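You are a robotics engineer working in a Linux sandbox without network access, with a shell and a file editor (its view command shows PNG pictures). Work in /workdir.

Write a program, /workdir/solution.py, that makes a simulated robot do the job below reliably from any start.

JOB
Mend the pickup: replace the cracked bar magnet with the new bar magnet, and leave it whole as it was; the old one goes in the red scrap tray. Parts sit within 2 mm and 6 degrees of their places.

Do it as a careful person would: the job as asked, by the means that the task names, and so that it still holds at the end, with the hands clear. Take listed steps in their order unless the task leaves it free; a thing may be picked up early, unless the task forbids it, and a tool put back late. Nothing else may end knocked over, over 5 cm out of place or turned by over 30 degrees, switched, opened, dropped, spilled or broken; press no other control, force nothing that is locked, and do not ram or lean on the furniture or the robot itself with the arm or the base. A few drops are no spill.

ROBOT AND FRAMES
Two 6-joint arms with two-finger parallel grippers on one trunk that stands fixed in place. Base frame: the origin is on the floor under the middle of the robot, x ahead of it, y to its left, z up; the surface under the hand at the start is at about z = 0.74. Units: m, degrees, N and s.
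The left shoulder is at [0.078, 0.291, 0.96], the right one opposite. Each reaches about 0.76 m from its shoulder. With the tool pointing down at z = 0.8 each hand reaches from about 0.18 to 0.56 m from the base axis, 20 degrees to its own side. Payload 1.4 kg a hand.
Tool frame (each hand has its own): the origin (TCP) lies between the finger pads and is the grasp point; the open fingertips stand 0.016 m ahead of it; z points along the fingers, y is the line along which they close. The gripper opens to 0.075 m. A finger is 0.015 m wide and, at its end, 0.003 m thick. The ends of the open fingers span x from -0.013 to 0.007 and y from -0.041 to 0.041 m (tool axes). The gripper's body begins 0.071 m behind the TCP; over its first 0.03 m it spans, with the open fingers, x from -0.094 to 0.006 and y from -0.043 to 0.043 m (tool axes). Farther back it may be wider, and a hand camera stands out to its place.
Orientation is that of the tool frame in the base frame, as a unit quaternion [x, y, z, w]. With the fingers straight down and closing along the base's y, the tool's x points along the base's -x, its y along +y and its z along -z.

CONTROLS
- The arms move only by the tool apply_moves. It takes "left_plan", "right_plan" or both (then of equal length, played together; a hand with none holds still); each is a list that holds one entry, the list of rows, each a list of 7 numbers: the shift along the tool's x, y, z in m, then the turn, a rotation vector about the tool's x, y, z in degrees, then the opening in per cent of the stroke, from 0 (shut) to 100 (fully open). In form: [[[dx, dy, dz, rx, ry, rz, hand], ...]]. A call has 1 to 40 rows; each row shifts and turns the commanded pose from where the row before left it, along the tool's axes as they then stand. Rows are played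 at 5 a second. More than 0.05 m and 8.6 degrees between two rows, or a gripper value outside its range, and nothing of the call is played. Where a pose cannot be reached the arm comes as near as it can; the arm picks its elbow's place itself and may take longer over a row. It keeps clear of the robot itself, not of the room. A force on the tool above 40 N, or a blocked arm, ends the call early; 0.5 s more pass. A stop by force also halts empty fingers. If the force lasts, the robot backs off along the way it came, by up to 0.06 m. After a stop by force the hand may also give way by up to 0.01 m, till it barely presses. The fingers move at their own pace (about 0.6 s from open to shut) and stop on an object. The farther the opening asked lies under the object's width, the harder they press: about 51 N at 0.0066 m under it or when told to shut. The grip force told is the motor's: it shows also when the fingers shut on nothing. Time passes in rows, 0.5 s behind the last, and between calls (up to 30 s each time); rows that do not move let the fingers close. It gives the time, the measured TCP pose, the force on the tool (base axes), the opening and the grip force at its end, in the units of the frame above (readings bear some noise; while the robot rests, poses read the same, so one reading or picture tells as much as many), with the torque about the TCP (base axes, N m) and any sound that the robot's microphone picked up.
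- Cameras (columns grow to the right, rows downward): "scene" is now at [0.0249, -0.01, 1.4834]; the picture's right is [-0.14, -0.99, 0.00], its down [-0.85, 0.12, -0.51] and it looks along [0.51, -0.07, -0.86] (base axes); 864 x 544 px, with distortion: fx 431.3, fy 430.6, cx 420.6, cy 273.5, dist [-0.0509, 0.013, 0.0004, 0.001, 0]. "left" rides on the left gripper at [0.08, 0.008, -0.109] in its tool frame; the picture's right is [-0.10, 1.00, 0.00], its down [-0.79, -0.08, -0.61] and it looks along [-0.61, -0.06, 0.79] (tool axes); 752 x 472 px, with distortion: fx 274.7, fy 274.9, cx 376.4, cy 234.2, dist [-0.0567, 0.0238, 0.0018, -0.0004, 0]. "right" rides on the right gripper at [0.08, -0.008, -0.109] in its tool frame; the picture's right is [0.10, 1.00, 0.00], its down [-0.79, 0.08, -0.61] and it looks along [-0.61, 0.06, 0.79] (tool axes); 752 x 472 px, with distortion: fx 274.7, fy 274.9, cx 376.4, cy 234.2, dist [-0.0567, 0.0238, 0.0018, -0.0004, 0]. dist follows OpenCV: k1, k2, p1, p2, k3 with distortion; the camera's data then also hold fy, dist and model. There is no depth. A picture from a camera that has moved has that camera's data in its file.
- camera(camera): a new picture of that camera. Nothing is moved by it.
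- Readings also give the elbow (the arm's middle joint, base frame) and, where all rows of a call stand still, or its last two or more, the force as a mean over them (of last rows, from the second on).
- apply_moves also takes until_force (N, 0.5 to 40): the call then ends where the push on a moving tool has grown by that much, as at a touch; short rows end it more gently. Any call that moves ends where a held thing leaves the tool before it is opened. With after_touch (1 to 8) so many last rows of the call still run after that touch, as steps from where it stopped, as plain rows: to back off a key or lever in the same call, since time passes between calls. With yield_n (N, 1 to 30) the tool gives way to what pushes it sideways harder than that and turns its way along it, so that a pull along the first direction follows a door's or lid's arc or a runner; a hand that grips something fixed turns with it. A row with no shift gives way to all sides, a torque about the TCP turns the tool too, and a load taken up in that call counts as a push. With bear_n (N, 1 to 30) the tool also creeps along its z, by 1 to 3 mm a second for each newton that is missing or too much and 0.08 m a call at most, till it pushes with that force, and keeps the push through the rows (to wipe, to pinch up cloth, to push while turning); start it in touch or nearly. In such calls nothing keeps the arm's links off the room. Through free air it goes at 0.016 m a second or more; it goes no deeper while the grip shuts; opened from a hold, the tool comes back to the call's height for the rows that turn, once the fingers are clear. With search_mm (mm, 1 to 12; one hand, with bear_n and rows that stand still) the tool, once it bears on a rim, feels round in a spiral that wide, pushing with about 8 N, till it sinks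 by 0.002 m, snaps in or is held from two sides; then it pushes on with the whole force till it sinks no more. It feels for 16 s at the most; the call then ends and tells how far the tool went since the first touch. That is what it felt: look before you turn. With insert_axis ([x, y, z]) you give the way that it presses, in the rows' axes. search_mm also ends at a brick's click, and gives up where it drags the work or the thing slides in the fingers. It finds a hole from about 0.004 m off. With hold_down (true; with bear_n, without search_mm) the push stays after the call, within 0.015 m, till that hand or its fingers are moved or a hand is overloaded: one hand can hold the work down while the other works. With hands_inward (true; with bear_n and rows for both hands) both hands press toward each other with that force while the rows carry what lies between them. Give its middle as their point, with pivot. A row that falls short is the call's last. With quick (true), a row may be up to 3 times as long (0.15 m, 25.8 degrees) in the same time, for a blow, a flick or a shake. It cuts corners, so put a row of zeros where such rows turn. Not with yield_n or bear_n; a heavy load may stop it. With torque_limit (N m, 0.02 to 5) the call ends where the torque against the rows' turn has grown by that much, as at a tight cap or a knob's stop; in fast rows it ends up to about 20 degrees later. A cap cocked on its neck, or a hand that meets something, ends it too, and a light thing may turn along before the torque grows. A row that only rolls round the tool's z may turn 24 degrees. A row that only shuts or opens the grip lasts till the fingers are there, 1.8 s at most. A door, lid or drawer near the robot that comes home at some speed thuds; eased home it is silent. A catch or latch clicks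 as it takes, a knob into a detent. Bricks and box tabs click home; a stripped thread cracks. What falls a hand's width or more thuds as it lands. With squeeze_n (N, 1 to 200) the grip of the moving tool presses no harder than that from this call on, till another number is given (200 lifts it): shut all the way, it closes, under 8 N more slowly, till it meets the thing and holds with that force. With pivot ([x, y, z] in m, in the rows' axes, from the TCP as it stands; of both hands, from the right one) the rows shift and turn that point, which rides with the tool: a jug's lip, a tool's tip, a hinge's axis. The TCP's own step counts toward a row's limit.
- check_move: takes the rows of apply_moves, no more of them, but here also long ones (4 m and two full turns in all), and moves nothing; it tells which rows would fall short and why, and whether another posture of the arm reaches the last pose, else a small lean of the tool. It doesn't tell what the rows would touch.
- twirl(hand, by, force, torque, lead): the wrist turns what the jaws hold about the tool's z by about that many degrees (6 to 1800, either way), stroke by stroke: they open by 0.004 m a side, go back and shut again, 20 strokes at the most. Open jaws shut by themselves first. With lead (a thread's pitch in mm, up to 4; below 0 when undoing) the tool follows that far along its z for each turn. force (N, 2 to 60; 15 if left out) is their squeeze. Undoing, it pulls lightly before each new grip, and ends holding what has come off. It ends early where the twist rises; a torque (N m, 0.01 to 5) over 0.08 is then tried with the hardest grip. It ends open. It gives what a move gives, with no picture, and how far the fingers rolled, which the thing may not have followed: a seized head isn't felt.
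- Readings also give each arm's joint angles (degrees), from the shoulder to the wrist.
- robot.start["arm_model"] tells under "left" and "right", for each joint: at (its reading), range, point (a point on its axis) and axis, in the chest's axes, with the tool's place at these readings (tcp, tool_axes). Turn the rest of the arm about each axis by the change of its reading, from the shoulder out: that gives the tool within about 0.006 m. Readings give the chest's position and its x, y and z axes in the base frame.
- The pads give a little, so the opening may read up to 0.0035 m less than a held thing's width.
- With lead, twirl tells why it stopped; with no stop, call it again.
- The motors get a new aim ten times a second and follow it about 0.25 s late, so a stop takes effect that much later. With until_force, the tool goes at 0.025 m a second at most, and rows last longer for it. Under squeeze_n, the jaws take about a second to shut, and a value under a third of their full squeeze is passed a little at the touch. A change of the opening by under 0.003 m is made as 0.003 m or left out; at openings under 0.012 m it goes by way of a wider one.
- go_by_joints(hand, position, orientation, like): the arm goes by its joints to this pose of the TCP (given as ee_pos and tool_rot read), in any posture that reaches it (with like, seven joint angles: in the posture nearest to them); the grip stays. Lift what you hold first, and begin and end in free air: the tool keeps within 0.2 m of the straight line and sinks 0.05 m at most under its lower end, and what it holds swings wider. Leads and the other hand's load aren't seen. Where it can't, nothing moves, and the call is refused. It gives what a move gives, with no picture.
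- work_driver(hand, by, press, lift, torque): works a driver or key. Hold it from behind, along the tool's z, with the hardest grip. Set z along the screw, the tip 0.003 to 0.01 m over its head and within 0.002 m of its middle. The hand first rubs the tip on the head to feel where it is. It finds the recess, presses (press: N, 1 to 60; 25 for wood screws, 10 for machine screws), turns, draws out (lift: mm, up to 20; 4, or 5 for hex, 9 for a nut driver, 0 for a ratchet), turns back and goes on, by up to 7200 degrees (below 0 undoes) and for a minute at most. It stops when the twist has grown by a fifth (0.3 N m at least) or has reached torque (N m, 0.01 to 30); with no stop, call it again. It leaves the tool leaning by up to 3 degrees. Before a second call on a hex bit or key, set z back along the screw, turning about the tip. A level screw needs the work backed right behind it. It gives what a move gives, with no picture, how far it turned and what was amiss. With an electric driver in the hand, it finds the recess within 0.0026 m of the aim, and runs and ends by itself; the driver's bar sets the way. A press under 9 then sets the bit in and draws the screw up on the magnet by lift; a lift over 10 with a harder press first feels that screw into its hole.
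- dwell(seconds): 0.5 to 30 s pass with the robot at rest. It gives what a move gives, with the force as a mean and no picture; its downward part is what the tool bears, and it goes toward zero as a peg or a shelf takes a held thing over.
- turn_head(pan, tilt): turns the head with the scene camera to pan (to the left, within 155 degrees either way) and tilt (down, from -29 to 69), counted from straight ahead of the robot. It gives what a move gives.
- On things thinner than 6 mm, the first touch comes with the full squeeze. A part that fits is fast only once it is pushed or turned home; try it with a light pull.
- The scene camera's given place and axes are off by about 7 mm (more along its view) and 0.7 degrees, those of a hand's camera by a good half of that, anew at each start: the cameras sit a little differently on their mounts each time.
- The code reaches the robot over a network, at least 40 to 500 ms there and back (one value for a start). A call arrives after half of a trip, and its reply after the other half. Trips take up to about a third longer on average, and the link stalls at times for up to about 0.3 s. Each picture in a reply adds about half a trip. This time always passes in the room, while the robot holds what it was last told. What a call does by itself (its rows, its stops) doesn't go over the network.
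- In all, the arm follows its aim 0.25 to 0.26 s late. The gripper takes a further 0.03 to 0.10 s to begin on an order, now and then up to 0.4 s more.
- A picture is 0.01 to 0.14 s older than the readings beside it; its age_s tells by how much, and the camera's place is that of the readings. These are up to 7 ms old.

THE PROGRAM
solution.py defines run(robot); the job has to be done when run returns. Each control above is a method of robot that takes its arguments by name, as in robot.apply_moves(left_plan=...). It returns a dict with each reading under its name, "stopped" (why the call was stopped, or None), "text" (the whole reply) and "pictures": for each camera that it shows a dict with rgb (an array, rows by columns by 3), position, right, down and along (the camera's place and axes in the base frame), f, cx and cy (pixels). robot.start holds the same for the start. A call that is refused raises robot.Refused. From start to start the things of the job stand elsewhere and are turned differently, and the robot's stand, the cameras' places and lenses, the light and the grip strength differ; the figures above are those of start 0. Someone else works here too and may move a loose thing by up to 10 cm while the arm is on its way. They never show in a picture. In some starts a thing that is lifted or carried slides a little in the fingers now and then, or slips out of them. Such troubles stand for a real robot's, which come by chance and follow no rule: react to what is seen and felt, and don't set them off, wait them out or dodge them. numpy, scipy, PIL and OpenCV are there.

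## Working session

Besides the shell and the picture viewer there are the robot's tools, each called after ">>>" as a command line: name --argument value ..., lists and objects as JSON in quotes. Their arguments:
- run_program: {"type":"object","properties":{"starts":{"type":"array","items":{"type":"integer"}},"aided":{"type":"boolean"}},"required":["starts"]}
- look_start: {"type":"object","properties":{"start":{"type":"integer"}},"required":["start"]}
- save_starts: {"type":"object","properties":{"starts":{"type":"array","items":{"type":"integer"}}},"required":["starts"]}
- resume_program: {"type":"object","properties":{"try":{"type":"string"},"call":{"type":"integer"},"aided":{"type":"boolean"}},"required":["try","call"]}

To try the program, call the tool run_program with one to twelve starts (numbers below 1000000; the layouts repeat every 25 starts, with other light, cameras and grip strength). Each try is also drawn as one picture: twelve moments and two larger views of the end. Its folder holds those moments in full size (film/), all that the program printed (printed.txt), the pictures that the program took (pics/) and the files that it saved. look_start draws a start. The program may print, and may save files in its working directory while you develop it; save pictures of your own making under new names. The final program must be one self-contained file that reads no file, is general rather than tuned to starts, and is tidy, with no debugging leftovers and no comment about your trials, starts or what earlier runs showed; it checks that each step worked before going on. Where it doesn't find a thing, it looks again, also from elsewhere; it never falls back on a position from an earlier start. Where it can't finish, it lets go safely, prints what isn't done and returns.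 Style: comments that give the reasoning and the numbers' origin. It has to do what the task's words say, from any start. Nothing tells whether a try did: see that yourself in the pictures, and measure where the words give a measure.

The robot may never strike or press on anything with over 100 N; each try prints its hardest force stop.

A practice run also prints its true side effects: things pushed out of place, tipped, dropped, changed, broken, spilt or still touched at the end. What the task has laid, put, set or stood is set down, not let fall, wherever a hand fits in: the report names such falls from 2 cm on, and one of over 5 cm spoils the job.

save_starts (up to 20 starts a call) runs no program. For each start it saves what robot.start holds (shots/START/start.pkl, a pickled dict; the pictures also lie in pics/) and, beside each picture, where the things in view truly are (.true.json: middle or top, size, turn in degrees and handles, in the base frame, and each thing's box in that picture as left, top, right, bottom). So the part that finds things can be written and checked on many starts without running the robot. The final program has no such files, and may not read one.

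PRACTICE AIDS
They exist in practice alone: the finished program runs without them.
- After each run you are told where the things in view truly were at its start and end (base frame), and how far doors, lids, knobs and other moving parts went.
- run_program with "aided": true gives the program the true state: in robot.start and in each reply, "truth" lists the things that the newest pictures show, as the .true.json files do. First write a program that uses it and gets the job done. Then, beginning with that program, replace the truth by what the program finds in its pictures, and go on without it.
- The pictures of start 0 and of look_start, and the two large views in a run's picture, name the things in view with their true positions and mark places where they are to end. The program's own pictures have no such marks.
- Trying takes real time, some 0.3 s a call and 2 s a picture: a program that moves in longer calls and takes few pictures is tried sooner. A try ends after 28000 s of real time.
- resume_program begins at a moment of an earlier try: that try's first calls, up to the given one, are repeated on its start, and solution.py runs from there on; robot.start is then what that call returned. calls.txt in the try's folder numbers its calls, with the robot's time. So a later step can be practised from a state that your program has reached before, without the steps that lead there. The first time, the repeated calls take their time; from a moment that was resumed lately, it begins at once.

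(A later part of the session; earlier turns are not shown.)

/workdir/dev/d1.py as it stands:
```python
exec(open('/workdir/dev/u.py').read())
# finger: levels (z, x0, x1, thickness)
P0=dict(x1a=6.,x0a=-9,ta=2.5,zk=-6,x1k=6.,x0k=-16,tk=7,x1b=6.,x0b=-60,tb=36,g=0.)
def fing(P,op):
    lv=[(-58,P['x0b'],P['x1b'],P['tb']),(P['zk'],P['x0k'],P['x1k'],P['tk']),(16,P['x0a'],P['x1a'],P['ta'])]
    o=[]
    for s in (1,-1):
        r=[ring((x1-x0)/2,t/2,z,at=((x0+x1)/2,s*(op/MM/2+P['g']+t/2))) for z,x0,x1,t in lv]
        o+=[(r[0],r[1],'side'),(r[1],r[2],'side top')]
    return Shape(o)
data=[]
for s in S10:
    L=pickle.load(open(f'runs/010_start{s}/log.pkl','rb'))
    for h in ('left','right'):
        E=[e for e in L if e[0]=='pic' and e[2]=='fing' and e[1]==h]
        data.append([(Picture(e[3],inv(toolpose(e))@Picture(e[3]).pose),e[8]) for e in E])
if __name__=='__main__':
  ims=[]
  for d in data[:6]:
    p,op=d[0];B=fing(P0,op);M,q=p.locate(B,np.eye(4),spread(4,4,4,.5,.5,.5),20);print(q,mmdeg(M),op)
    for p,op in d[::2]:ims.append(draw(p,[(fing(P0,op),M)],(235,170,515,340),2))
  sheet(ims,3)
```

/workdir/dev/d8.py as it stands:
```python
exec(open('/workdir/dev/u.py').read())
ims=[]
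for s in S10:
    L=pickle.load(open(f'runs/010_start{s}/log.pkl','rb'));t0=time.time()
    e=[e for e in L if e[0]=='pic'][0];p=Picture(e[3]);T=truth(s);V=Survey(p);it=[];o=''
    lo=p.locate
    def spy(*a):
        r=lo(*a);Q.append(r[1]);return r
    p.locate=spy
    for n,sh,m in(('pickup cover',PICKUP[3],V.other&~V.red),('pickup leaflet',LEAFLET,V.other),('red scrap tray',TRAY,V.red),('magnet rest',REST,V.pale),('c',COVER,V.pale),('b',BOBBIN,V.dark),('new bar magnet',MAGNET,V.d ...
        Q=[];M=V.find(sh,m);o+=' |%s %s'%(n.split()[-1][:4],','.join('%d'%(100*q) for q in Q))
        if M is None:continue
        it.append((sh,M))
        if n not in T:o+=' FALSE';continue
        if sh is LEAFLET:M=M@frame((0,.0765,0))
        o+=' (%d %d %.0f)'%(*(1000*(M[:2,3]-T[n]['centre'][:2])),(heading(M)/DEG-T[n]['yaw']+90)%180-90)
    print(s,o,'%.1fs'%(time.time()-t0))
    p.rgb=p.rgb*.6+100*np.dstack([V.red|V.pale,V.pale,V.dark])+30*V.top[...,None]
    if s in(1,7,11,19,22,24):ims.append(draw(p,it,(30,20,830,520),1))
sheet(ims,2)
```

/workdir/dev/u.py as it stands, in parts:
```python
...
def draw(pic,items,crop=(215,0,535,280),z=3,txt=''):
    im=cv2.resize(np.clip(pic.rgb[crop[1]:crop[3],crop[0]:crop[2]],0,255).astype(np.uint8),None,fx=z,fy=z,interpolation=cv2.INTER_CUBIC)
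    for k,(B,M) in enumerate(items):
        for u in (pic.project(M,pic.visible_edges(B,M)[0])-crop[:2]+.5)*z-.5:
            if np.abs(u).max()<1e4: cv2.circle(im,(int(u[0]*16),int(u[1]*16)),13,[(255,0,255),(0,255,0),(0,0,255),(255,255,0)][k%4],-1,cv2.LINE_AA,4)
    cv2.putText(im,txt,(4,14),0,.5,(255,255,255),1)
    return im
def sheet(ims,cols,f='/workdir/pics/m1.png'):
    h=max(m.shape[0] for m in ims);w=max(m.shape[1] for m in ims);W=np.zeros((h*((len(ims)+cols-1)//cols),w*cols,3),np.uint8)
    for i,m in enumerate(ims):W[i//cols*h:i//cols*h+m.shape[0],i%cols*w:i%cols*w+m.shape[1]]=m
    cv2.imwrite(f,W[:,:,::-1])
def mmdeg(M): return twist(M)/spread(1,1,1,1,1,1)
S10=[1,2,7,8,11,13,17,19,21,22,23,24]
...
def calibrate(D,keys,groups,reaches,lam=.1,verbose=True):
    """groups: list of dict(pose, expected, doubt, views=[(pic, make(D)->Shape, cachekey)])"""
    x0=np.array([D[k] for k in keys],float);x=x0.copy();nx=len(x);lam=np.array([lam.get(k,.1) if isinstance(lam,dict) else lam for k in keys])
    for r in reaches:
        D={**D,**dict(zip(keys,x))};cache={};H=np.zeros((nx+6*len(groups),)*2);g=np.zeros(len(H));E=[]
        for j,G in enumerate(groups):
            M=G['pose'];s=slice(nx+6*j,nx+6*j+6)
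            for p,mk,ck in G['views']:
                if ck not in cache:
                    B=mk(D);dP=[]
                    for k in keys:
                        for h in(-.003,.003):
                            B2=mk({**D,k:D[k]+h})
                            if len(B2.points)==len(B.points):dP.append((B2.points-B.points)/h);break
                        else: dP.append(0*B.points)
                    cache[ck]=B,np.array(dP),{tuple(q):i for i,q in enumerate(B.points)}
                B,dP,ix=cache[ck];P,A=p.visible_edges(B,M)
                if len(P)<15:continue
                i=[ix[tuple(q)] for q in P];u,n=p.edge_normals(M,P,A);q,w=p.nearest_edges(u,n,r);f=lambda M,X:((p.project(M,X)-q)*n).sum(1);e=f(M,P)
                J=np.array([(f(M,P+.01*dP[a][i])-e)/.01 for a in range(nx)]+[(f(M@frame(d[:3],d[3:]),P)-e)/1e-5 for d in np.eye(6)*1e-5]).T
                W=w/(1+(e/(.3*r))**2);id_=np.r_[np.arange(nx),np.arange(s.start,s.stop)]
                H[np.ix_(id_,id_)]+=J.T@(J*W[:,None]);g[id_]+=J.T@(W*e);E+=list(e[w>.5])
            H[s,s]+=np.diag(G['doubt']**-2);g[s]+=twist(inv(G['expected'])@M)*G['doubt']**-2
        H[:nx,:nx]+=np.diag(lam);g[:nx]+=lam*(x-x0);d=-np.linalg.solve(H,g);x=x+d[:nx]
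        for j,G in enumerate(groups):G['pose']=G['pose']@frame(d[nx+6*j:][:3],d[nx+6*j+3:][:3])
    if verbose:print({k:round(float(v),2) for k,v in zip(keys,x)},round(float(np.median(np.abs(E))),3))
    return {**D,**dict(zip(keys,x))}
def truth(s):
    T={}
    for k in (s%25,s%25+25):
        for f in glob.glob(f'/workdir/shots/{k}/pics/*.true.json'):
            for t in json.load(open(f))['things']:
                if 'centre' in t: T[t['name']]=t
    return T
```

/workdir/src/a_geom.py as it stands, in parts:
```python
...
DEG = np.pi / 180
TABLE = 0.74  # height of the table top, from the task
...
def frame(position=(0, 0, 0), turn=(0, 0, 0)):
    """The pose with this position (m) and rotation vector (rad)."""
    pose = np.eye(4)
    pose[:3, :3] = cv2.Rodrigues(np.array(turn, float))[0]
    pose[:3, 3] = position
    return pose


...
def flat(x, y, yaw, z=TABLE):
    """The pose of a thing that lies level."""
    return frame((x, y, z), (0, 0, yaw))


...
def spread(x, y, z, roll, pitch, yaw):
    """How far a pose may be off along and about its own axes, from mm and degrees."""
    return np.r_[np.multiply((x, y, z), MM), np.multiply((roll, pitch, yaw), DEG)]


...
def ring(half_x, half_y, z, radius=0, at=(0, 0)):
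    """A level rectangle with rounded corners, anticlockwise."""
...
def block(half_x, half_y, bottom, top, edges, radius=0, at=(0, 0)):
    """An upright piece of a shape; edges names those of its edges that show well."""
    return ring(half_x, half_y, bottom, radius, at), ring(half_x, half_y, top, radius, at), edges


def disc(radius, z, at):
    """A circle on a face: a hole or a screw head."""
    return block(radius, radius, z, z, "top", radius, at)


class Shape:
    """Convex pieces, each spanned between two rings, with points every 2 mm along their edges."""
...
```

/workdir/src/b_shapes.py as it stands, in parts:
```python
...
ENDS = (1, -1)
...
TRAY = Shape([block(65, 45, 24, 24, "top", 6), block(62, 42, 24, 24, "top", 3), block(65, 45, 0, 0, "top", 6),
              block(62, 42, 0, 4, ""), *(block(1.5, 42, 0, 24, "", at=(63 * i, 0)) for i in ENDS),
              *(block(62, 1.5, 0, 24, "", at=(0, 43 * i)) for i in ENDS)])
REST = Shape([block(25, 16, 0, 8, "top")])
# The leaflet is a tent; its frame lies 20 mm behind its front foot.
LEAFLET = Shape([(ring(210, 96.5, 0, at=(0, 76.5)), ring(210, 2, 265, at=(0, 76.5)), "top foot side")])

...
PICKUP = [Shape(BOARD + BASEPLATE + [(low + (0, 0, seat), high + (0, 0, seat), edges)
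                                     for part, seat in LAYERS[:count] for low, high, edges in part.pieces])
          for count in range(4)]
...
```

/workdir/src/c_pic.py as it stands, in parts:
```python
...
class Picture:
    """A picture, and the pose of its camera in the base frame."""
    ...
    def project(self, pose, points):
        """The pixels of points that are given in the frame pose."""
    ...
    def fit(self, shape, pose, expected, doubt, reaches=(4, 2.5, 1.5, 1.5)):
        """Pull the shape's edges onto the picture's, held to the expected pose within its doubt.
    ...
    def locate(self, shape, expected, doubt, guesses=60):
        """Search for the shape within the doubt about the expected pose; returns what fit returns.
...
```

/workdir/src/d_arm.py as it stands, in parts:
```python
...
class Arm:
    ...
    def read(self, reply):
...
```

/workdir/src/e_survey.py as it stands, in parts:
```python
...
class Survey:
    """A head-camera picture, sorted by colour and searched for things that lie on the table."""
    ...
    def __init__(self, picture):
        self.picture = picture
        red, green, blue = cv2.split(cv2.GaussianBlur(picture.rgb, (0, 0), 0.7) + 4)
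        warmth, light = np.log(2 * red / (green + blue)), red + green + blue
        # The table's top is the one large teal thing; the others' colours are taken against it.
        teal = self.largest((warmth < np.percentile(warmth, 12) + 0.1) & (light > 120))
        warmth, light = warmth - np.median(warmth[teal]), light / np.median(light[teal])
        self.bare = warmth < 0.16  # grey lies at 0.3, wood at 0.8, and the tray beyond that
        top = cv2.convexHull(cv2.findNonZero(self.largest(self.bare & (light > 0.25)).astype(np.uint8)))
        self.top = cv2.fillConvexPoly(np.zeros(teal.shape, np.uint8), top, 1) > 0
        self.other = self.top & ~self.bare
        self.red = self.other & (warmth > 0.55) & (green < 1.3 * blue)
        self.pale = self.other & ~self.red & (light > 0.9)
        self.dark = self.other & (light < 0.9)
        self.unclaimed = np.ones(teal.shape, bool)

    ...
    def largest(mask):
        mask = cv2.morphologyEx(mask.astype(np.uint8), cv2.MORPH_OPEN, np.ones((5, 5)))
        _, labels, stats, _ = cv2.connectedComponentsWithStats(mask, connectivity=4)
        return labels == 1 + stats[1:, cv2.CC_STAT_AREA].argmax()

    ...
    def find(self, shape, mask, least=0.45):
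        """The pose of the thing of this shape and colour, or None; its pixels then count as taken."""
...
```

View /workdir/start0/pics/000_scene.png

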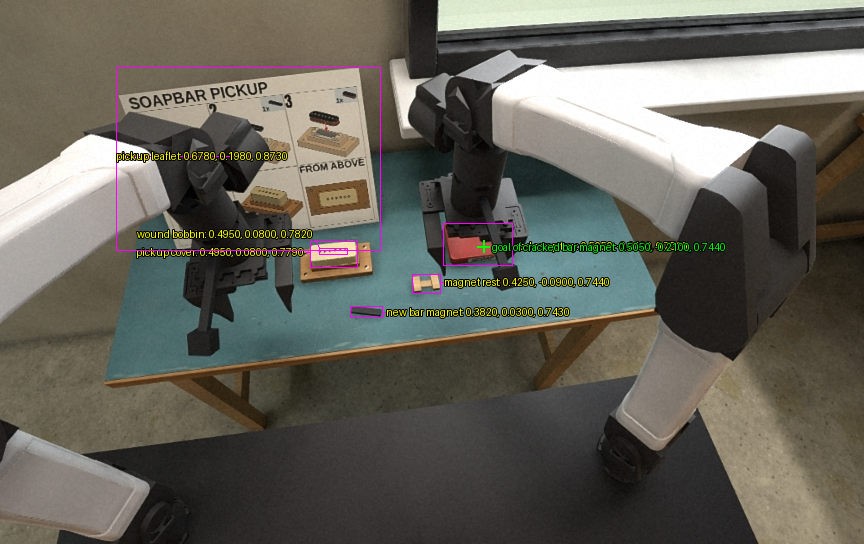

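```bash
cd /workdir; cat tab.py; python3 tab.py; ls runs; cat dev/e2.py dev/e3.py; cat dev/mont.py
```

```text
import json,pickle,glob,os
for s in range(40):
    if not os.path.exists(f'shots/{s}/start.pkl'): continue
    T={}
    for c in ['scene','left','right']:
        for t in json.load(open(f'shots/{s}/pics/000_{c}.true.json'))['things']:
            if 'centre' in t: T[t['name']]=t
    d=pickle.load(open(f'shots/{s}/start.pkl','rb'))
    print(s,' | '.join(f"{n[:12]} {T[n]['centre'][0]:.3f},{T[n]['centre'][1]:.3f},{T[n]['foot_top_z'][0]:.3f} {T[n]['yaw']:.0f}" for n in sorted(T) if n!='wound bobbin'), d['head pan, tilt'])
0 magnet rest 0.425,-0.090,0.740 -90 | new bar magn 0.382,0.030,0.740 75 | pickup cover 0.495,0.080,0.768 -90 | pickup leafl 0.678,0.198,0.740 -88 | red scrap tr 0.505,-0.210,0.740 -90 [-8.0, 59.3]
1 magnet rest 0.475,0.060,0.740 -90 | new bar magn 0.523,0.129,0.740 166 | pickup cover 0.545,0.230,0.768 -90 | pickup leafl 0.718,0.386,0.740 -97 | red scrap tr 0.555,-0.060,0.740 -90 [3.0, 55.4]
2 magnet rest 0.475,-0.040,0.740 -90 | new bar magn 0.452,0.205,0.740 -75 | pickup cover 0.545,0.130,0.768 -90 | red scrap tr 0.555,-0.160,0.740 -90 [1.0, 55.7]
3 magnet rest 0.475,-0.040,0.740 -90 | new bar magn 0.404,0.084,0.740 59 | pickup cover 0.545,0.130,0.768 -90 | pickup leafl 0.735,0.264,0.740 -91 | red scrap tr 0.555,-0.160,0.740 -90 [11.4, 48.8]
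4 magnet rest 0.475,0.010,0.740 -90 | new bar magn 0.449,0.122,0.740 120 | pickup cover 0.545,0.180,0.768 -90 | pickup leafl 0.739,0.333,0.740 -92 | red scrap tr 0.555,-0.110,0.740 -90 [-0.2, 56.5]
5 magnet rest 0.475,0.010,0.740 -90 | new bar magn 0.401,0.052,0.740 112 | pickup cover 0.545,0.180,0.768 -90 | pickup leafl 0.748,0.276,0.740 -90 | red scrap tr 0.555,-0.110,0.740 -90 [10.6, 57.4]
6 magnet rest 0.425,0.010,0.740 -90 | new bar magn 0.350,0.196,0.740 58 | pickup cover 0.495,0.180,0.768 -90 | pickup leafl 0.660,0.283,0.740 -94 | red scrap tr 0.505,-0.110,0.740 -90 [2.8, 60.2]
7 magnet rest 0.425,-0.090,0.740 -90 | new bar magn 0.359,-0.141,0.740 -127 | pickup cover 0.495,0.080,0.768 -90 | pickup leafl 0.658,0.256,0.740 -85 | red scrap tr 0.505,-0.210,0.740 -90 [-8.7, 57.7]
8 magnet rest 0.425,-0.090,0.740 -90 | new bar magn 0.544,0.181,0.740 138 | pickup cover 0.495,0.080,0.768 -90 | pickup leafl 0.695,0.213,0.740 -89 | red scrap tr 0.505,-0.210,0.740 -90 [-6.7, 56.1]
9 magnet rest 0.425,-0.040,0.740 -90 | new bar magn 0.540,0.029,0.740 33 | pickup cover 0.495,0.130,0.768 -90 | pickup leafl 0.684,0.294,0.740 -92 | red scrap tr 0.505,-0.160,0.740 -90 [-12.1, 68.8]
10 magnet rest 0.475,-0.040,0.740 -90 | new bar magn 0.453,0.052,0.740 -169 | pickup cover 0.545,0.130,0.768 -90 | red scrap tr 0.555,-0.160,0.740 -90 [3.3, 55.7]
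11 magnet rest 0.425,0.010,0.740 -90 | new bar magn 0.358,0.087,0.740 107 | pickup cover 0.495,0.180,0.768 -90 | pickup leafl 0.637,0.329,0.740 -87 | red scrap tr 0.505,-0.110,0.740 -90 [3.0, 59.2]
12 magnet rest 0.425,-0.040,0.740 -90 | new bar magn 0.384,-0.119,0.740 -163 | pickup cover 0.495,0.130,0.768 -90 | red scrap tr 0.505,-0.160,0.740 -90 [-12.3, 58.1]
13 magnet rest 0.475,0.010,0.740 -90 | new bar magn 0.458,0.241,0.740 -157 | pickup cover 0.545,0.180,0.768 -90 | pickup leafl 0.716,0.339,0.740 -87 | red scrap tr 0.555,-0.110,0.740 -90 [-2.1, 59.7]
14 magnet rest 0.475,0.060,0.740 -90 | new bar magn 0.417,0.087,0.740 -116 | pickup cover 0.545,0.230,0.768 -90 | pickup leafl 0.702,0.362,0.740 -86 | red scrap tr 0.555,-0.060,0.740 -90 [12.2, 56.4]
15 magnet rest 0.475,-0.040,0.740 -90 | new bar magn 0.464,0.058,0.740 -39 | pickup cover 0.545,0.130,0.768 -90 | red scrap tr 0.555,-0.160,0.740 -90 [1.5, 55.4]
16 magnet rest 0.425,0.010,0.740 -90 | new bar magn 0.346,0.155,0.740 -98 | pickup cover 0.495,0.180,0.768 -90 | pickup leafl 0.649,0.246,0.740 -92 | red scrap tr 0.505,-0.110,0.740 -90 [-1.3, 61.1]
17 magnet rest 0.425,0.010,0.740 -90 | new bar magn 0.569,0.017,0.740 85 | pickup cover 0.495,0.180,0.768 -90 | pickup leafl 0.673,0.283,0.740 -90 | red scrap tr 0.505,-0.110,0.740 -90 [-0.5, 56.0]
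18 magnet rest 0.425,-0.040,0.740 -90 | new bar magn 0.503,0.016,0.740 -116 | pickup cover 0.495,0.130,0.768 -90 | pickup leafl 0.690,0.246,0.740 -90 | red scrap tr 0.505,-0.160,0.740 -90 [3.2, 56.8]
19 magnet rest 0.425,-0.140,0.740 -90 | new bar magn 0.370,-0.021,0.740 -43 | pickup cover 0.495,0.030,0.768 -90 | pickup leafl 0.641,0.129,0.740 -89 | red scrap tr 0.463,-0.232,0.740 -4 [-10.4, 60.5]
20 magnet rest 0.425,-0.090,0.740 -90 | new bar magn 0.377,0.033,0.740 156 | pickup cover 0.495,0.080,0.768 -90 | pickup leafl 0.651,0.171,0.740 -93 | red scrap tr 0.505,-0.210,0.740 -90 [-1.6, 52.2]
21 magnet rest 0.475,-0.090,0.740 -90 | new bar magn 0.467,0.058,0.740 -72 | pickup cover 0.545,0.080,0.768 -90 | pickup leafl 0.728,0.193,0.740 -91 | red scrap tr 0.498,-0.187,0.740 0 [-10.4, 57.5]
22 magnet rest 0.475,-0.090,0.740 -90 | new bar magn 0.555,-0.051,0.740 -109 | pickup cover 0.545,0.080,0.768 -90 | pickup leafl 0.698,0.224,0.740 -91 | red scrap tr 0.486,-0.184,0.740 -10 [-2.1, 56.1]
23 magnet rest 0.475,-0.090,0.740 -90 | new bar magn 0.511,-0.033,0.740 159 | pickup cover 0.545,0.080,0.768 -90 | pickup leafl 0.709,0.151,0.740 -96 | red scrap tr 0.480,-0.187,0.740 176 [1.1, 57.5]
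24 magnet rest 0.506,-0.046,0.740 -45 | new bar magn 0.381,0.037,0.740 -127 | pickup cover 0.435,0.124,0.768 -45 | pickup leafl 0.417,0.378,0.740 -43 | red scrap tr 0.647,-0.074,0.740 -45 [6.0, 51.5]
25 magnet rest 0.425,-0.090,0.740 -90 | new bar magn 0.382,0.030,0.740 75 | pickup cover 0.495,0.080,0.768 -90 | pickup leafl 0.678,0.198,0.740 -88 | red scrap tr 0.505,-0.210,0.740 -90 [-7.1, 59.8]
26 magnet rest 0.475,0.060,0.740 -90 | new bar magn 0.523,0.129,0.740 166 | pickup cover 0.545,0.230,0.768 -90 | red scrap tr 0.555,-0.060,0.740 -90 [6.8, 55.6]
27 magnet rest 0.475,-0.040,0.740 -90 | new bar magn 0.452,0.205,0.740 -75 | pickup cover 0.545,0.130,0.768 -90 | red scrap tr 0.555,-0.160,0.740 -90 [-4.7, 57.2]
28 magnet rest 0.475,-0.040,0.740 -90 | new bar magn 0.404,0.084,0.740 59 | pickup cover 0.545,0.130,0.768 -90 | red scrap tr 0.555,-0.160,0.740 -90 [-19.2, 54.0]
29 magnet rest 0.475,0.010,0.740 -90 | new bar magn 0.449,0.122,0.740 120 | pickup cover 0.545,0.180,0.768 -90 | pickup leafl 0.739,0.333,0.740 -92 | red scrap tr 0.555,-0.110,0.740 -90 [-3.8, 57.2]
30 magnet rest 0.475,0.010,0.740 -90 | new bar magn 0.401,0.052,0.740 112 | pickup cover 0.545,0.180,0.768 -90 | red scrap tr 0.555,-0.110,0.740 -90 [0.6, 58.1]
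31 magnet rest 0.425,0.010,0.740 -90 | new bar magn 0.350,0.196,0.740 58 | pickup cover 0.495,0.180,0.768 -90 | pickup leafl 0.660,0.283,0.740 -94 | red scrap tr 0.505,-0.110,0.740 -90 [-5.7, 60.0]
32 magnet rest 0.425,-0.090,0.740 -90 | new bar magn 0.359,-0.141,0.740 -127 | pickup cover 0.495,0.080,0.768 -90 | red scrap tr 0.505,-0.210,0.740 -90 [-20.6, 55.6]
33 magnet rest 0.425,-0.090,0.740 -90 | new bar magn 0.544,0.181,0.740 138 | pickup cover 0.495,0.080,0.768 -90 | pickup leafl 0.695,0.213,0.740 -89 | red scrap tr 0.505,-0.210,0.740 -90 [-0.7, 56.1]
34 magnet rest 0.425,-0.040,0.740 -90 | new bar magn 0.540,0.029,0.740 33 | pickup cover 0.495,0.130,0.768 -90 | pickup leafl 0.684,0.294,0.740 -92 | red scrap tr 0.505,-0.160,0.740 -90 [2.6, 57.3]
35 magnet rest 0.475,-0.040,0.740 -90 | new bar magn 0.453,0.052,0.740 -169 | pickup cover 0.545,0.130,0.768 -90 | pickup leafl 0.714,0.298,0.740 -91 | red scrap tr 0.555,-0.160,0.740 -90 [3.7, 56.0]
36 magnet rest 0.425,0.010,0.740 -90 | new bar magn 0.358,0.087,0.740 107 | pickup cover 0.495,0.180,0.768 -90 | pickup leafl 0.637,0.329,0.740 -87 | red scrap tr 0.505,-0.110,0.740 -90 [0.1, 60.8]
37 magnet rest 0.425,-0.040,0.740 -90 | new bar magn 0.384,-0.119,0.740 -163 | pickup cover 0.495,0.130,0.768 -90 | pickup leafl 0.650,0.258,0.740 -85 | red scrap tr 0.505,-0.160,0.740 -90 [-0.9, 59.5]
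38 magnet rest 0.475,0.010,0.740 -90 | new bar magn 0.458,0.241,0.740 -157 | pickup cover 0.545,0.180,0.768 -90 | pickup leafl 0.716,0.339,0.740 -87 | red scrap tr 0.555,-0.110,0.740 -90 [8.9, 53.1]
39 magnet rest 0.475,0.060,0.740 -90 | new bar magn 0.417,0.087,0.740 -116 | pickup cover 0.545,0.230,0.768 -90 | pickup leafl 0.702,0.362,0.740 -86 | red scrap tr 0.555,-0.060,0.740 -90 [14.4, 56.3]
002_start1
004_start0
005_start0
006_start0
007_start0
008_start0
009_start0
010_start1
010_start11
010_start13
010_start17
010_start19
010_start2
010_start21
010_start22
010_start23
010_start24
010_start7
010_start8
011_start21
011_start23
011_start7
012_start21
013_start22
014_start1
014_start22
014_start7
def run(robot):
    try: main(robot)
    finally: save()
def main(robot):
    L=Arm(robot,'left');Rr=Arm(robot,'right')
    Rr.go([.21,-.33,1.0],pose(0,10),quiet=True)
    T={t['name']:t for t in robot.start['truth']}
    L.grip(50)
    c=np.array(T['pickup cover']['centre']);y=T['pickup cover']['yaw'];R=pose(y,22)
    def rest(n):
        for k in range(n):
            o=robot.dwell(seconds=.5);L.read(o);LOG.append(('move','left',np.array([L.qc]),0,{},L.q.copy(),o))
    def line(p1,n,R):
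        p0=L.K.fk(L.qc)[0];L.play([L.K.ik(p0+(p1-p0)*(1-np.cos(np.pi*(i+1)/n))/2,R,L.qc) for i in range(n)])
    L.go([.3,.2,.96],pose(-20,15),quiet=True);L.go(c+[-.06,0,.12],R,quiet=True)
    LOG.append(('mark','fast'))
    L.go(c+[0,0,.06],R,quiet=True);rest(5)
    p0=c+[0,0,.06]
    for k in range(3):
        LOG.append(('mark','step'));line(p0+[.002*(k%2),0,-.003*k],1,R);rest(3)
    for k in range(3):
        LOG.append(('mark','step, 6 rows'));line(p0+[.002*(k%2),0,-.003*k],6,R);rest(3)
    line(c+[-.06,0,.12],12,R)
    LOG.append(('mark','smooth'));line(p0,14,R);rest(4)
import pickle
def run(robot):
    L=Arm(robot,'left');out=[]
    T={t['name']:t for t in robot.start['truth']}
    L.set_opening(.04)
    c=np.array(T['pickup cover']['centre']);y=T['pickup cover']['yaw']*DEG
    L.move(tool_pose(c+[-.06,0,.12],y,27*DEG));p0=c+[0,0,.06];rng=np.random.default_rng(0)
    B0=L.BAND.copy()
    for var in ('all','frozen','frozen0','all0'):
        L.BAND=B0
        for i in range(7):
            L.move(tool_pose(p0+[0,0,.02],y,27*DEG));L.move(tool_pose(p0,y,27*DEG));e0=mmdeg(L.pose,tool_pose(p0,y,27*DEG));E=[e0]
            G=tool_pose(p0+np.r_[rng.normal(0,.002,2),-.003],y,27*DEG)
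            L.BAND=B0*(.5 if var.endswith('0') else 1)
            for k in range(3):
                G=raised(G,-.002)
                if var.startswith('all'): L.move(G)
                else:
                    P,J=L.forward(L.angles);m=np.r_[G[:3,3]-P[:3,3],twist(G@inv(P))[3:]];W=np.array([1,1,.5,.02,.02,.06])
                    J=J*W[:,None];d=np.linalg.solve(J.T@J+np.diag([1e-6,1,1e-6,1e-6,1,1e-4]),J.T@(m*W));L.follow([L.angles+d/DEG])
                E.append(mmdeg(L.pose,G))
            out.append((var,np.array(E)));L.BAND=B0
    pickle.dump(out,open('out.pkl','wb'))
def mmdeg(A,B): return np.r_[1000*(A-B)[:3,3],twist(A@inv(B))[3:]/DEG]
import sys
from PIL import Image
# mont.py out cols scale files[:x0,y0,x1,y1]
out=sys.argv[1];cols=int(sys.argv[2]);sc=float(sys.argv[3]);ims=[]
for f in sys.argv[4:]:
    f,*c=f.split(':');m=Image.open(f).convert('RGB')
    if c: m=m.crop(tuple(map(int,c[0].split(','))))
    ims.append(m.resize((int(m.width*sc),int(m.height*sc)),Image.LANCZOS))
w=max(m.width for m in ims);h=max(m.height for m in ims)
W=Image.new('RGB',(w*cols,h*((len(ims)+cols-1)//cols)))
for i,m in enumerate(ims):W.paste(m,(i%cols*w,i//cols*h))
W.save(out)
```

```bash
cd /workdir; python3 - <<'E'
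import re
s=open('src/b_shapes.py').read()
s=s.replace('''# The leaflet is a tent; its frame lies 20 mm behind its front foot.
LEAFLET = Shape([(ring(210, 96.5, 0, at=(0, 76.5)), ring(210, 2, 265, at=(0, 76.5)), "top foot side")])''','''# The leaflet is an A3 sheet that leans back on a prop; its frame lies 20 mm behind its front foot.
LEAFLET = Shape([(ring(210, 96.5, 0, at=(0, 76.5)), ring(210, 1, 265, at=(0, 114)), "top foot side")])''')
open('src/b_shapes.py','w').write(s)
s=open('src/e_survey.py').read()
a=s.index("        # The table's top is the one");b=s.index("        self.unclaimed = np")
s=s[:a]+'''        # The teal table top fills most of the space before the robot; other colours are taken against it.
        ahead = picture.project(np.eye(4), np.mgrid[0.35:0.6:0.01, -0.25:0.25:0.01, TABLE:1].reshape(3, -1).T)
        ahead = tuple(np.clip(ahead, 0, picture.size - 1).astype(int).T[::-1])
        warmth = warmth - np.percentile(warmth[ahead], 30)
        light = light / np.median(light[ahead][warmth[ahead] < 0.1])
        self.bare = (warmth < 0.15) & (light > 0.3) & (light < 1.7)  # grey lies at 0.3 and wood at 0.8
        top = cv2.convexHull(cv2.findNonZero(self.largest(self.bare).astype(np.uint8)))
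        self.top = cv2.fillConvexPoly(np.zeros(light.shape, np.uint8), top, 1) > 0
        self.other = self.top & ~self.bare
        self.red = self.other & (warmth > 0.55) & (green < 1.3 * blue)
        self.pale = self.other & ~self.red & (light > 0.9)
        self.dark = self.other & (light < 0.9)
'''+s[b:].replace("teal.shape","light.shape")
open('src/e_survey.py','w').write(s)
E
python3 dev/d8.py
```

```text
1  |cove 71,29,25 (13 11 1) |leaf 46,24,17 (46 36 -0) |tray 56,13,13 (14 5 0) |rest 81,30,23 (14 5 1) |c 23,25 |b 35,0,32 |magn 70,26,47 (13 7 1) |m 26,47,0 FALSE 6.0s
2  |cove 81,39,28 (-7 1 -0) |leaf 53,25,12 FALSE |tray 58,11,12 (-8 -1 -0) |rest 76,27,75 (-8 0 0) |c  |b 31,3,30 |magn 88,37,12 (-7 2 -0) |m 37,12,1 5.9s
7  |cove 80,41,28 (-3 9 0) |leaf 52,26,12 (-1 11 1) |tray 57,11,13 (-2 7 1) |rest 74,23,25 (-3 7 0) |c  |b 38,37,34 |magn 88,40,48 (-3 6 1) |m 40,48,41 FALSE 5.9s
8  |cove 78,43,25 (-8 -9 -0) |leaf 70,11,34 (4 -10 -0) |tray 53,14,14 (-10 -9 0) |rest 74,75,34 (-8 -9 -1) |c  |b 8,31,3 |magn 71,38,17 (-10 -10 -0) |m 38,17,1 5.8s
11  |cove 79,38,32 (-17 12 0) |leaf 66,15,12 (-5 14 -0) |tray 57,14,12 (-18 12 -1) |rest 75,18,33 (-17 11 1) |c  |b 34,39,34 |magn 75,30,7 (-17 11 0) |m 30,7,47 FALSE 5.4s
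13  |cove 80,37,33 (0 -6 0) |leaf 50,27,16 (2 -6 1) |tray 61,13,12 (0 -8 -0) |rest 78,26,27 (0 -8 -1) |c  |b 37,33,45 FALSE |magn 87,1,7 (0 -6 0) |m 1,7,31 5.4s
17  |cove 80,39,31 (-9 6 0) |leaf 50,26,13 (-7 6 0) |tray 56,11,13 (-10 6 -0) |rest 74,20,20 (-9 5 -0) |c  |b 13,34,1 |magn 93,0,0 (-9 5 1) |m 0,0,0 5.5s
19  |cove 81,7,25 (0 8 -0) |leaf 49,7,4 (3 7 0) |tray 54,24,20 (-1 7 1) |rest 74,26,26 (0 7 -0) |c  |b 0,9,34 |magn 66,0,23 (-1 7 0) |m 0,23,0 5.6s
21  |cove 79,47,28 (-5 0 0) |leaf 66,14,15 (5 0 -0) |tray 53,24,24 (-6 1 0) |rest 71,25,30 (-4 0 -0) |c  |b 0,0,36 |magn 77,0,0 (-5 0 0) |m 0,0,40 5.6s
22  |cove 79,7,25 (-5 -12 -0) |leaf 71,23,20 (8 -13 0) |tray 46,18,23 (-7 -11 -0) |rest 74,73,31 (-5 -12 -0) |c  |b 4,15,20 |magn 92,5,37 (-6 -12 0) |m 5,37,26 5.6s
23  |cove 82,0,38 (13 0 0) |leaf 63,11,6 (17 2 0) |tray 51,19,12 (14 0 0) |rest 77,28,27 (14 0 1) |c  |b 0,33,0 |magn 79,0,33 (14 0 0) |m 0,33,0 5.5s
24  |cove 75,47,30 (-7 4 0) |leaf 46,29,7 (-2 7 2) |tray 51,14,20 (-8 7 0) |rest 72,24,35 (-7 6 -0) |c  |b 8,42,43 |magn 73,34,1 (-6 4 0) |m 34,1,34 5.5s
```

View /workdir/pics/m1.png

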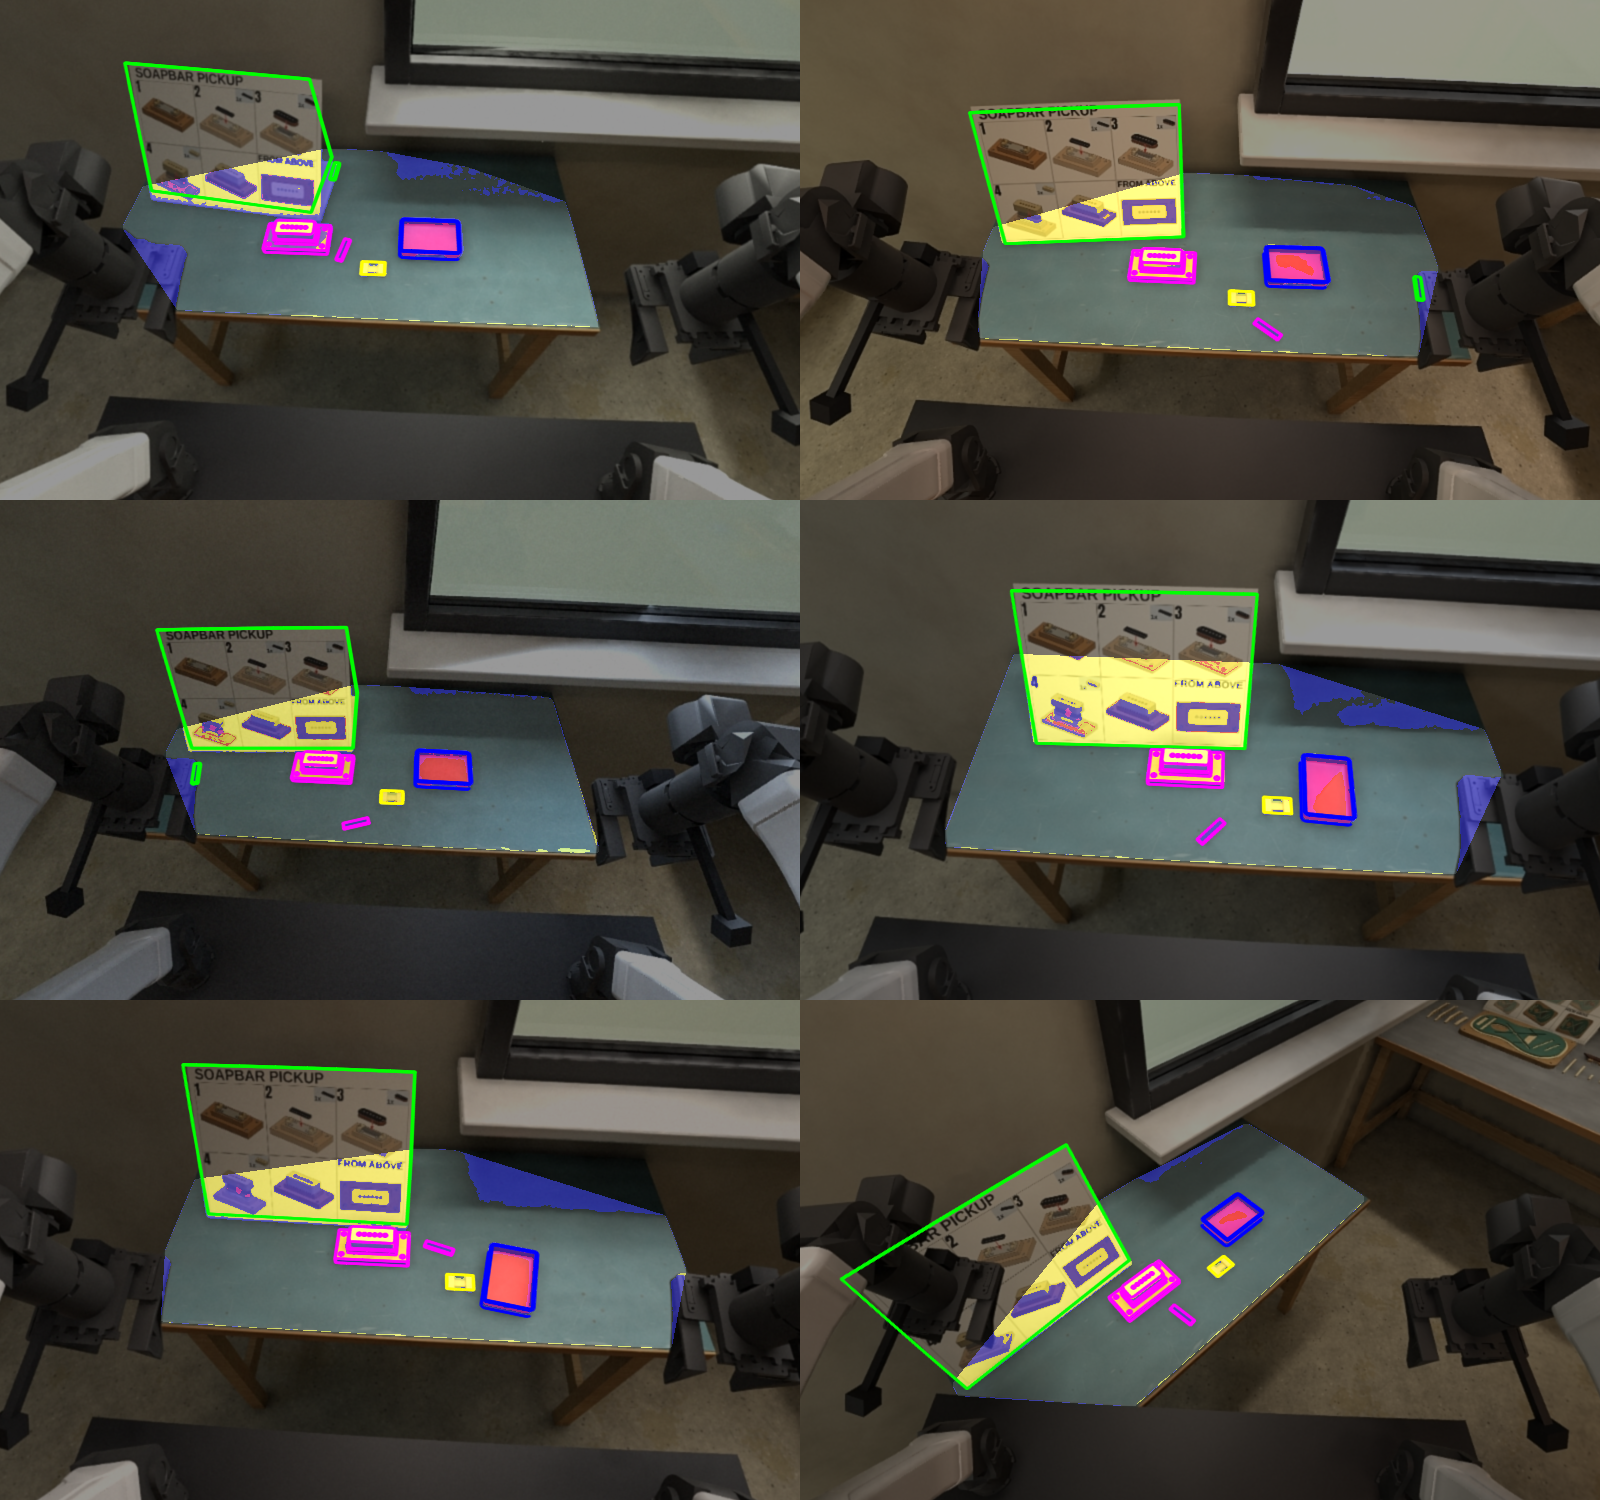

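```bash
cd /workdir; cat dev/d2.py; cat > dev/d9.py <<'E'
exec(open('/workdir/dev/u.py').read())
mkL=lambda D:Shape([(ring(D['w'],96.5,0,at=(0,76.5)),ring(D['w'],1,D['h'],at=(0,D['d'])),"top foot side")])
D=dict(w=210,h=265,d=124)
ims=[];GL=[];GT=[]
for s in S10:
    L=pickle.load(open(f'runs/010_start{s}/log.pkl','rb'))
    e=[e for e in L if e[0]=='pic'][0];p=Picture(e[3]);T=truth(s);V=Survey(p)
    M=V.find(PICKUP[3],V.other&~V.red);c=T['pickup cover'];off=M@inv(flat(*c['centre'][:2],c['yaw']*DEG))
    if 'pickup leaflet' in T:
        t=T['pickup leaflet'];E=off@flat(*t['centre'][:2],t['yaw']*DEG)@frame((0,-.0765,0))
        GL.append(dict(pose=E,expected=E,doubt=spread(10,10,1,.3,.3,2),views=[(p,mkL,'l')]))
    if s in(1,19,22):
        t=T['red scrap tray'];E=off@flat(*t['centre'][:2],t['yaw']*DEG);u=p.project(E,np.zeros((1,3)))[0].astype(int);cr=(u[0]-50,u[1]-45,u[0]+50,u[1]+40)
        E=p.locate(TRAY,E,spread(4,4,.5,.2,.2,2))[0]
        ims+=[draw(p,[],cr,5),draw(p,[(TRAY,E)],cr,5)]
D=calibrate(D,list(D),GL,(8,6,4,3,2,2),lam=.001)
for G in GL: print(mmdeg(inv(G['expected'])@G['pose']),G['views'][0][0].fit(mkL(D),G['pose'],G['pose'],G['doubt'])[1])
sheet(ims[0::2]+ims[1::2],3)
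E
python3 dev/d9.py
```

```text
__name__='x';exec(open('/workdir/dev/d1.py').read())
def fing(P,op):
    lv=[(-40,P['x0b'],P['x1b'],P['tb']),(P['zk'],P['x0k'],P['x1k'],P['tk']),(16,P['x0a'],P['x1a'],P['ta'])]
    o=[]
    for s in (1,-1):
        r=[ring((x1-x0)/2,t/2,z,at=((x0+x1)/2,s*(op/MM/2+P['g']+t/2))) for z,x0,x1,t in lv]
        o+=[(r[0],r[1],'side'),(r[1],r[2],'side top')]
    return Shape(o)
D={**P0,'x0b':-43,'tb':21}
for rnd in range(3):
    groups=[]
    for d in data:
        p,op=d[0];M,q=p.locate(fing(D,op),np.eye(4),spread(4,4,4,.5,.5,.5),15)
        if rnd==0 and abs(mmdeg(M)[:3]).max()>8:continue
        groups.append(dict(q=q,pose=M,expected=np.eye(4),doubt=spread(4,4,4,.4,.4,.4)/2,views=[(p,lambda D,op=round(op,4):fing(D,op),round(op,4)) for p,op in d]))
    D=calibrate(D,list(P0),groups,(4,3,2,1.5),lam=.01)
    print(np.array([G['q'] for G in groups]))
X=np.array([mmdeg(G['pose']) for G in groups]);print(X.mean(0),X.std(0),X[::2].mean(0),X[1::2].mean(0))
dev=[]
for G,d in zip(groups,data):
    for p,op in d:dev.append(mmdeg(inv(G['pose'])@p.locate(fing(D,op),np.eye(4),spread(4,4,4,.4,.4,.4),15)[0]))
dev=np.array(dev).reshape(-1,3,6);print(dev.std(0),np.abs(dev).max(0))
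sheet([draw(p,[(fing(D,op),G['pose'])],(235,170,515,340),2) for G,d in list(zip(groups,data))[:3] for p,op in d],3)
{'w': 211.72, 'h': 261.04, 'd': 133.14} 0.242
[  0.16   0.64   5.97   0.03   0.07   1.45] 0.4312282068924762
[ -1.85   0.10   5.03  -0.06   0.27   0.44] 0.9137543440945147
[ -1.11   5.60  -4.00  -0.03  -0.39  -0.47] 0.9190705413892691
[ -2.97   2.35   0.35  -0.59  -0.08  -0.43] 0.7978871533909437
[  0.29   0.93   3.91  -0.37  -0.87  -0.16] 0.8278326448224772
[ -2.26   2.79   0.61  -0.37  -0.26  -0.10] 0.7970831833830215
[ -0.46   0.50   4.48   0.07   0.55   0.47] 0.8633795312906474
[ -1.71   6.39  -4.78  -0.17  -0.01  -0.27] 0.9306332154093268
[ -1.83   7.29  -5.87  -0.50   0.12   0.11] 0.8714316905998128
[ -2.22   2.66   3.33   0.55   0.13  -0.13] 0.8948142991375487
[  3.37   7.46  -8.97   0.10  -0.09  -0.30] 0.7484032966922541
```

View /workdir/pics/m1.png

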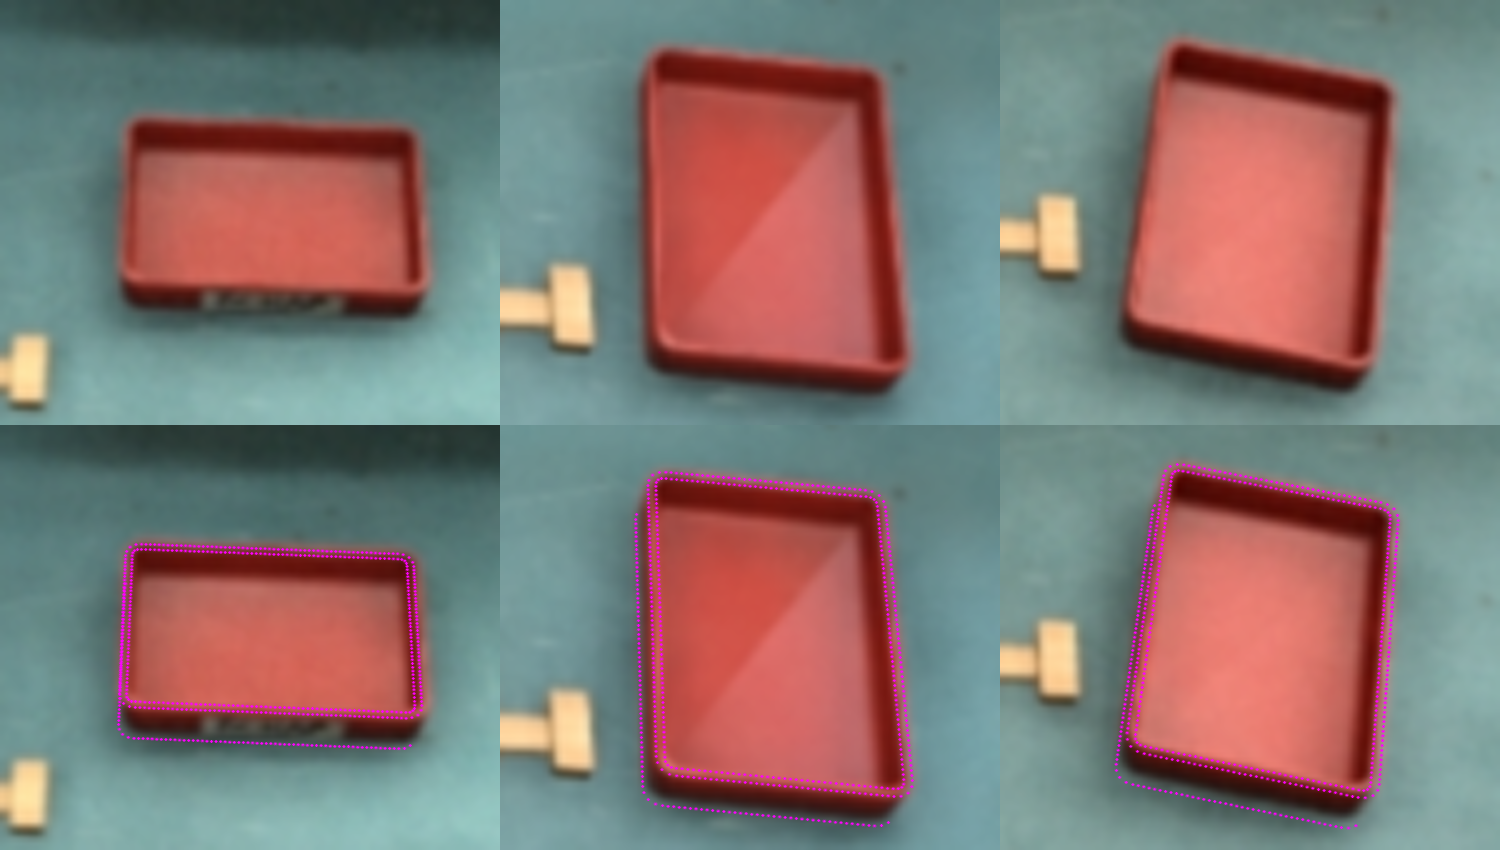

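```bash
cd /workdir; cat > dev/d10.py <<'E'
exec(open('/workdir/dev/u.py').read())
def mkT(D):
    return Shape([block(D['a'],D['b'],24,24,'top',8),block(D['a']-D['f'],D['b']-D['f'],0,0,'top',5),block(D['a']-D['g'],D['b']-D['g'],4,4,'top',3),
      block(58,38,0,4,''),*((ring(1,38,0,at=((D['a']-D['f']-1.5)*i,0)),ring(1,40,24,at=((D['a']-1.5)*i,0)),'') for i in ENDS),*((ring(58,1,0,at=(0,(D['b']-D['f']-1.5)*i)),ring(60,1,24,at=(0,(D['b']-1.5)*i)),'') for i in ENDS)])
D=dict(a=65,b=45,f=4,g=6)
ims=[];G=[]
for s in S10:
    L=pickle.load(open(f'runs/010_start{s}/log.pkl','rb'))
    e=[e for e in L if e[0]=='pic'][0];p=Picture(e[3]);T=truth(s);V=Survey(p)
    E=V.find(TRAY,V.red,.3)
    G.append(dict(pose=E,expected=E,doubt=spread(4,4,1,.3,.3,2),views=[(p,mkT,'l')]))
D=calibrate(D,list(D),G,(3,3,2,2,1.5),lam=.001)
for g in G:
    p=g['views'][0][0];E=g['pose'];print(round(p.fit(mkT(D),E,E,g['doubt'])[1],2),end=' ')
    u=p.project(E,np.zeros((1,3)))[0].astype(int);cr=(u[0]-50,u[1]-45,u[0]+50,u[1]+40);ims.append(draw(p,[(mkT(D),E)],cr,4))
sheet(ims[::2],3)
# bobbin
mkB=lambda D:Shape([block(D['l'],D['w'],0,D['h'],'top foot',D['r']),*(disc(D['hr'],D['h'],(D['hx']*i,0)) for i in ENDS)])
E
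python3 dev/d10.py; python3 dev/mont.py pics/m2.png 3 2 runs/007_start0/pics/0{25,31,40}_left.png:235,60,535,300 runs/008_start0/pics/0{22,27,31}_left.png:235,60,535,300
```

```text
{'a': 63.97, 'b': 43.51, 'f': 2.59, 'g': 0.9} 0.316
0.75 0.7 0.72 0.81 0.77 0.69 0.8 0.72 0.7 0.83 0.78 0.83 Traceback (most recent call last):
  File "/workdir/dev/mont.py", line 6, in <module>
    f,*c=f.split(':');m=Image.open(f).convert('RGB')
                        ~~~~~~~~~~^^^
    fp = builtins.open(filename, "rb")
FileNotFoundError: [Errno 2] No such file or directory: 'runs/007_start0/pics/031_left.png'
```

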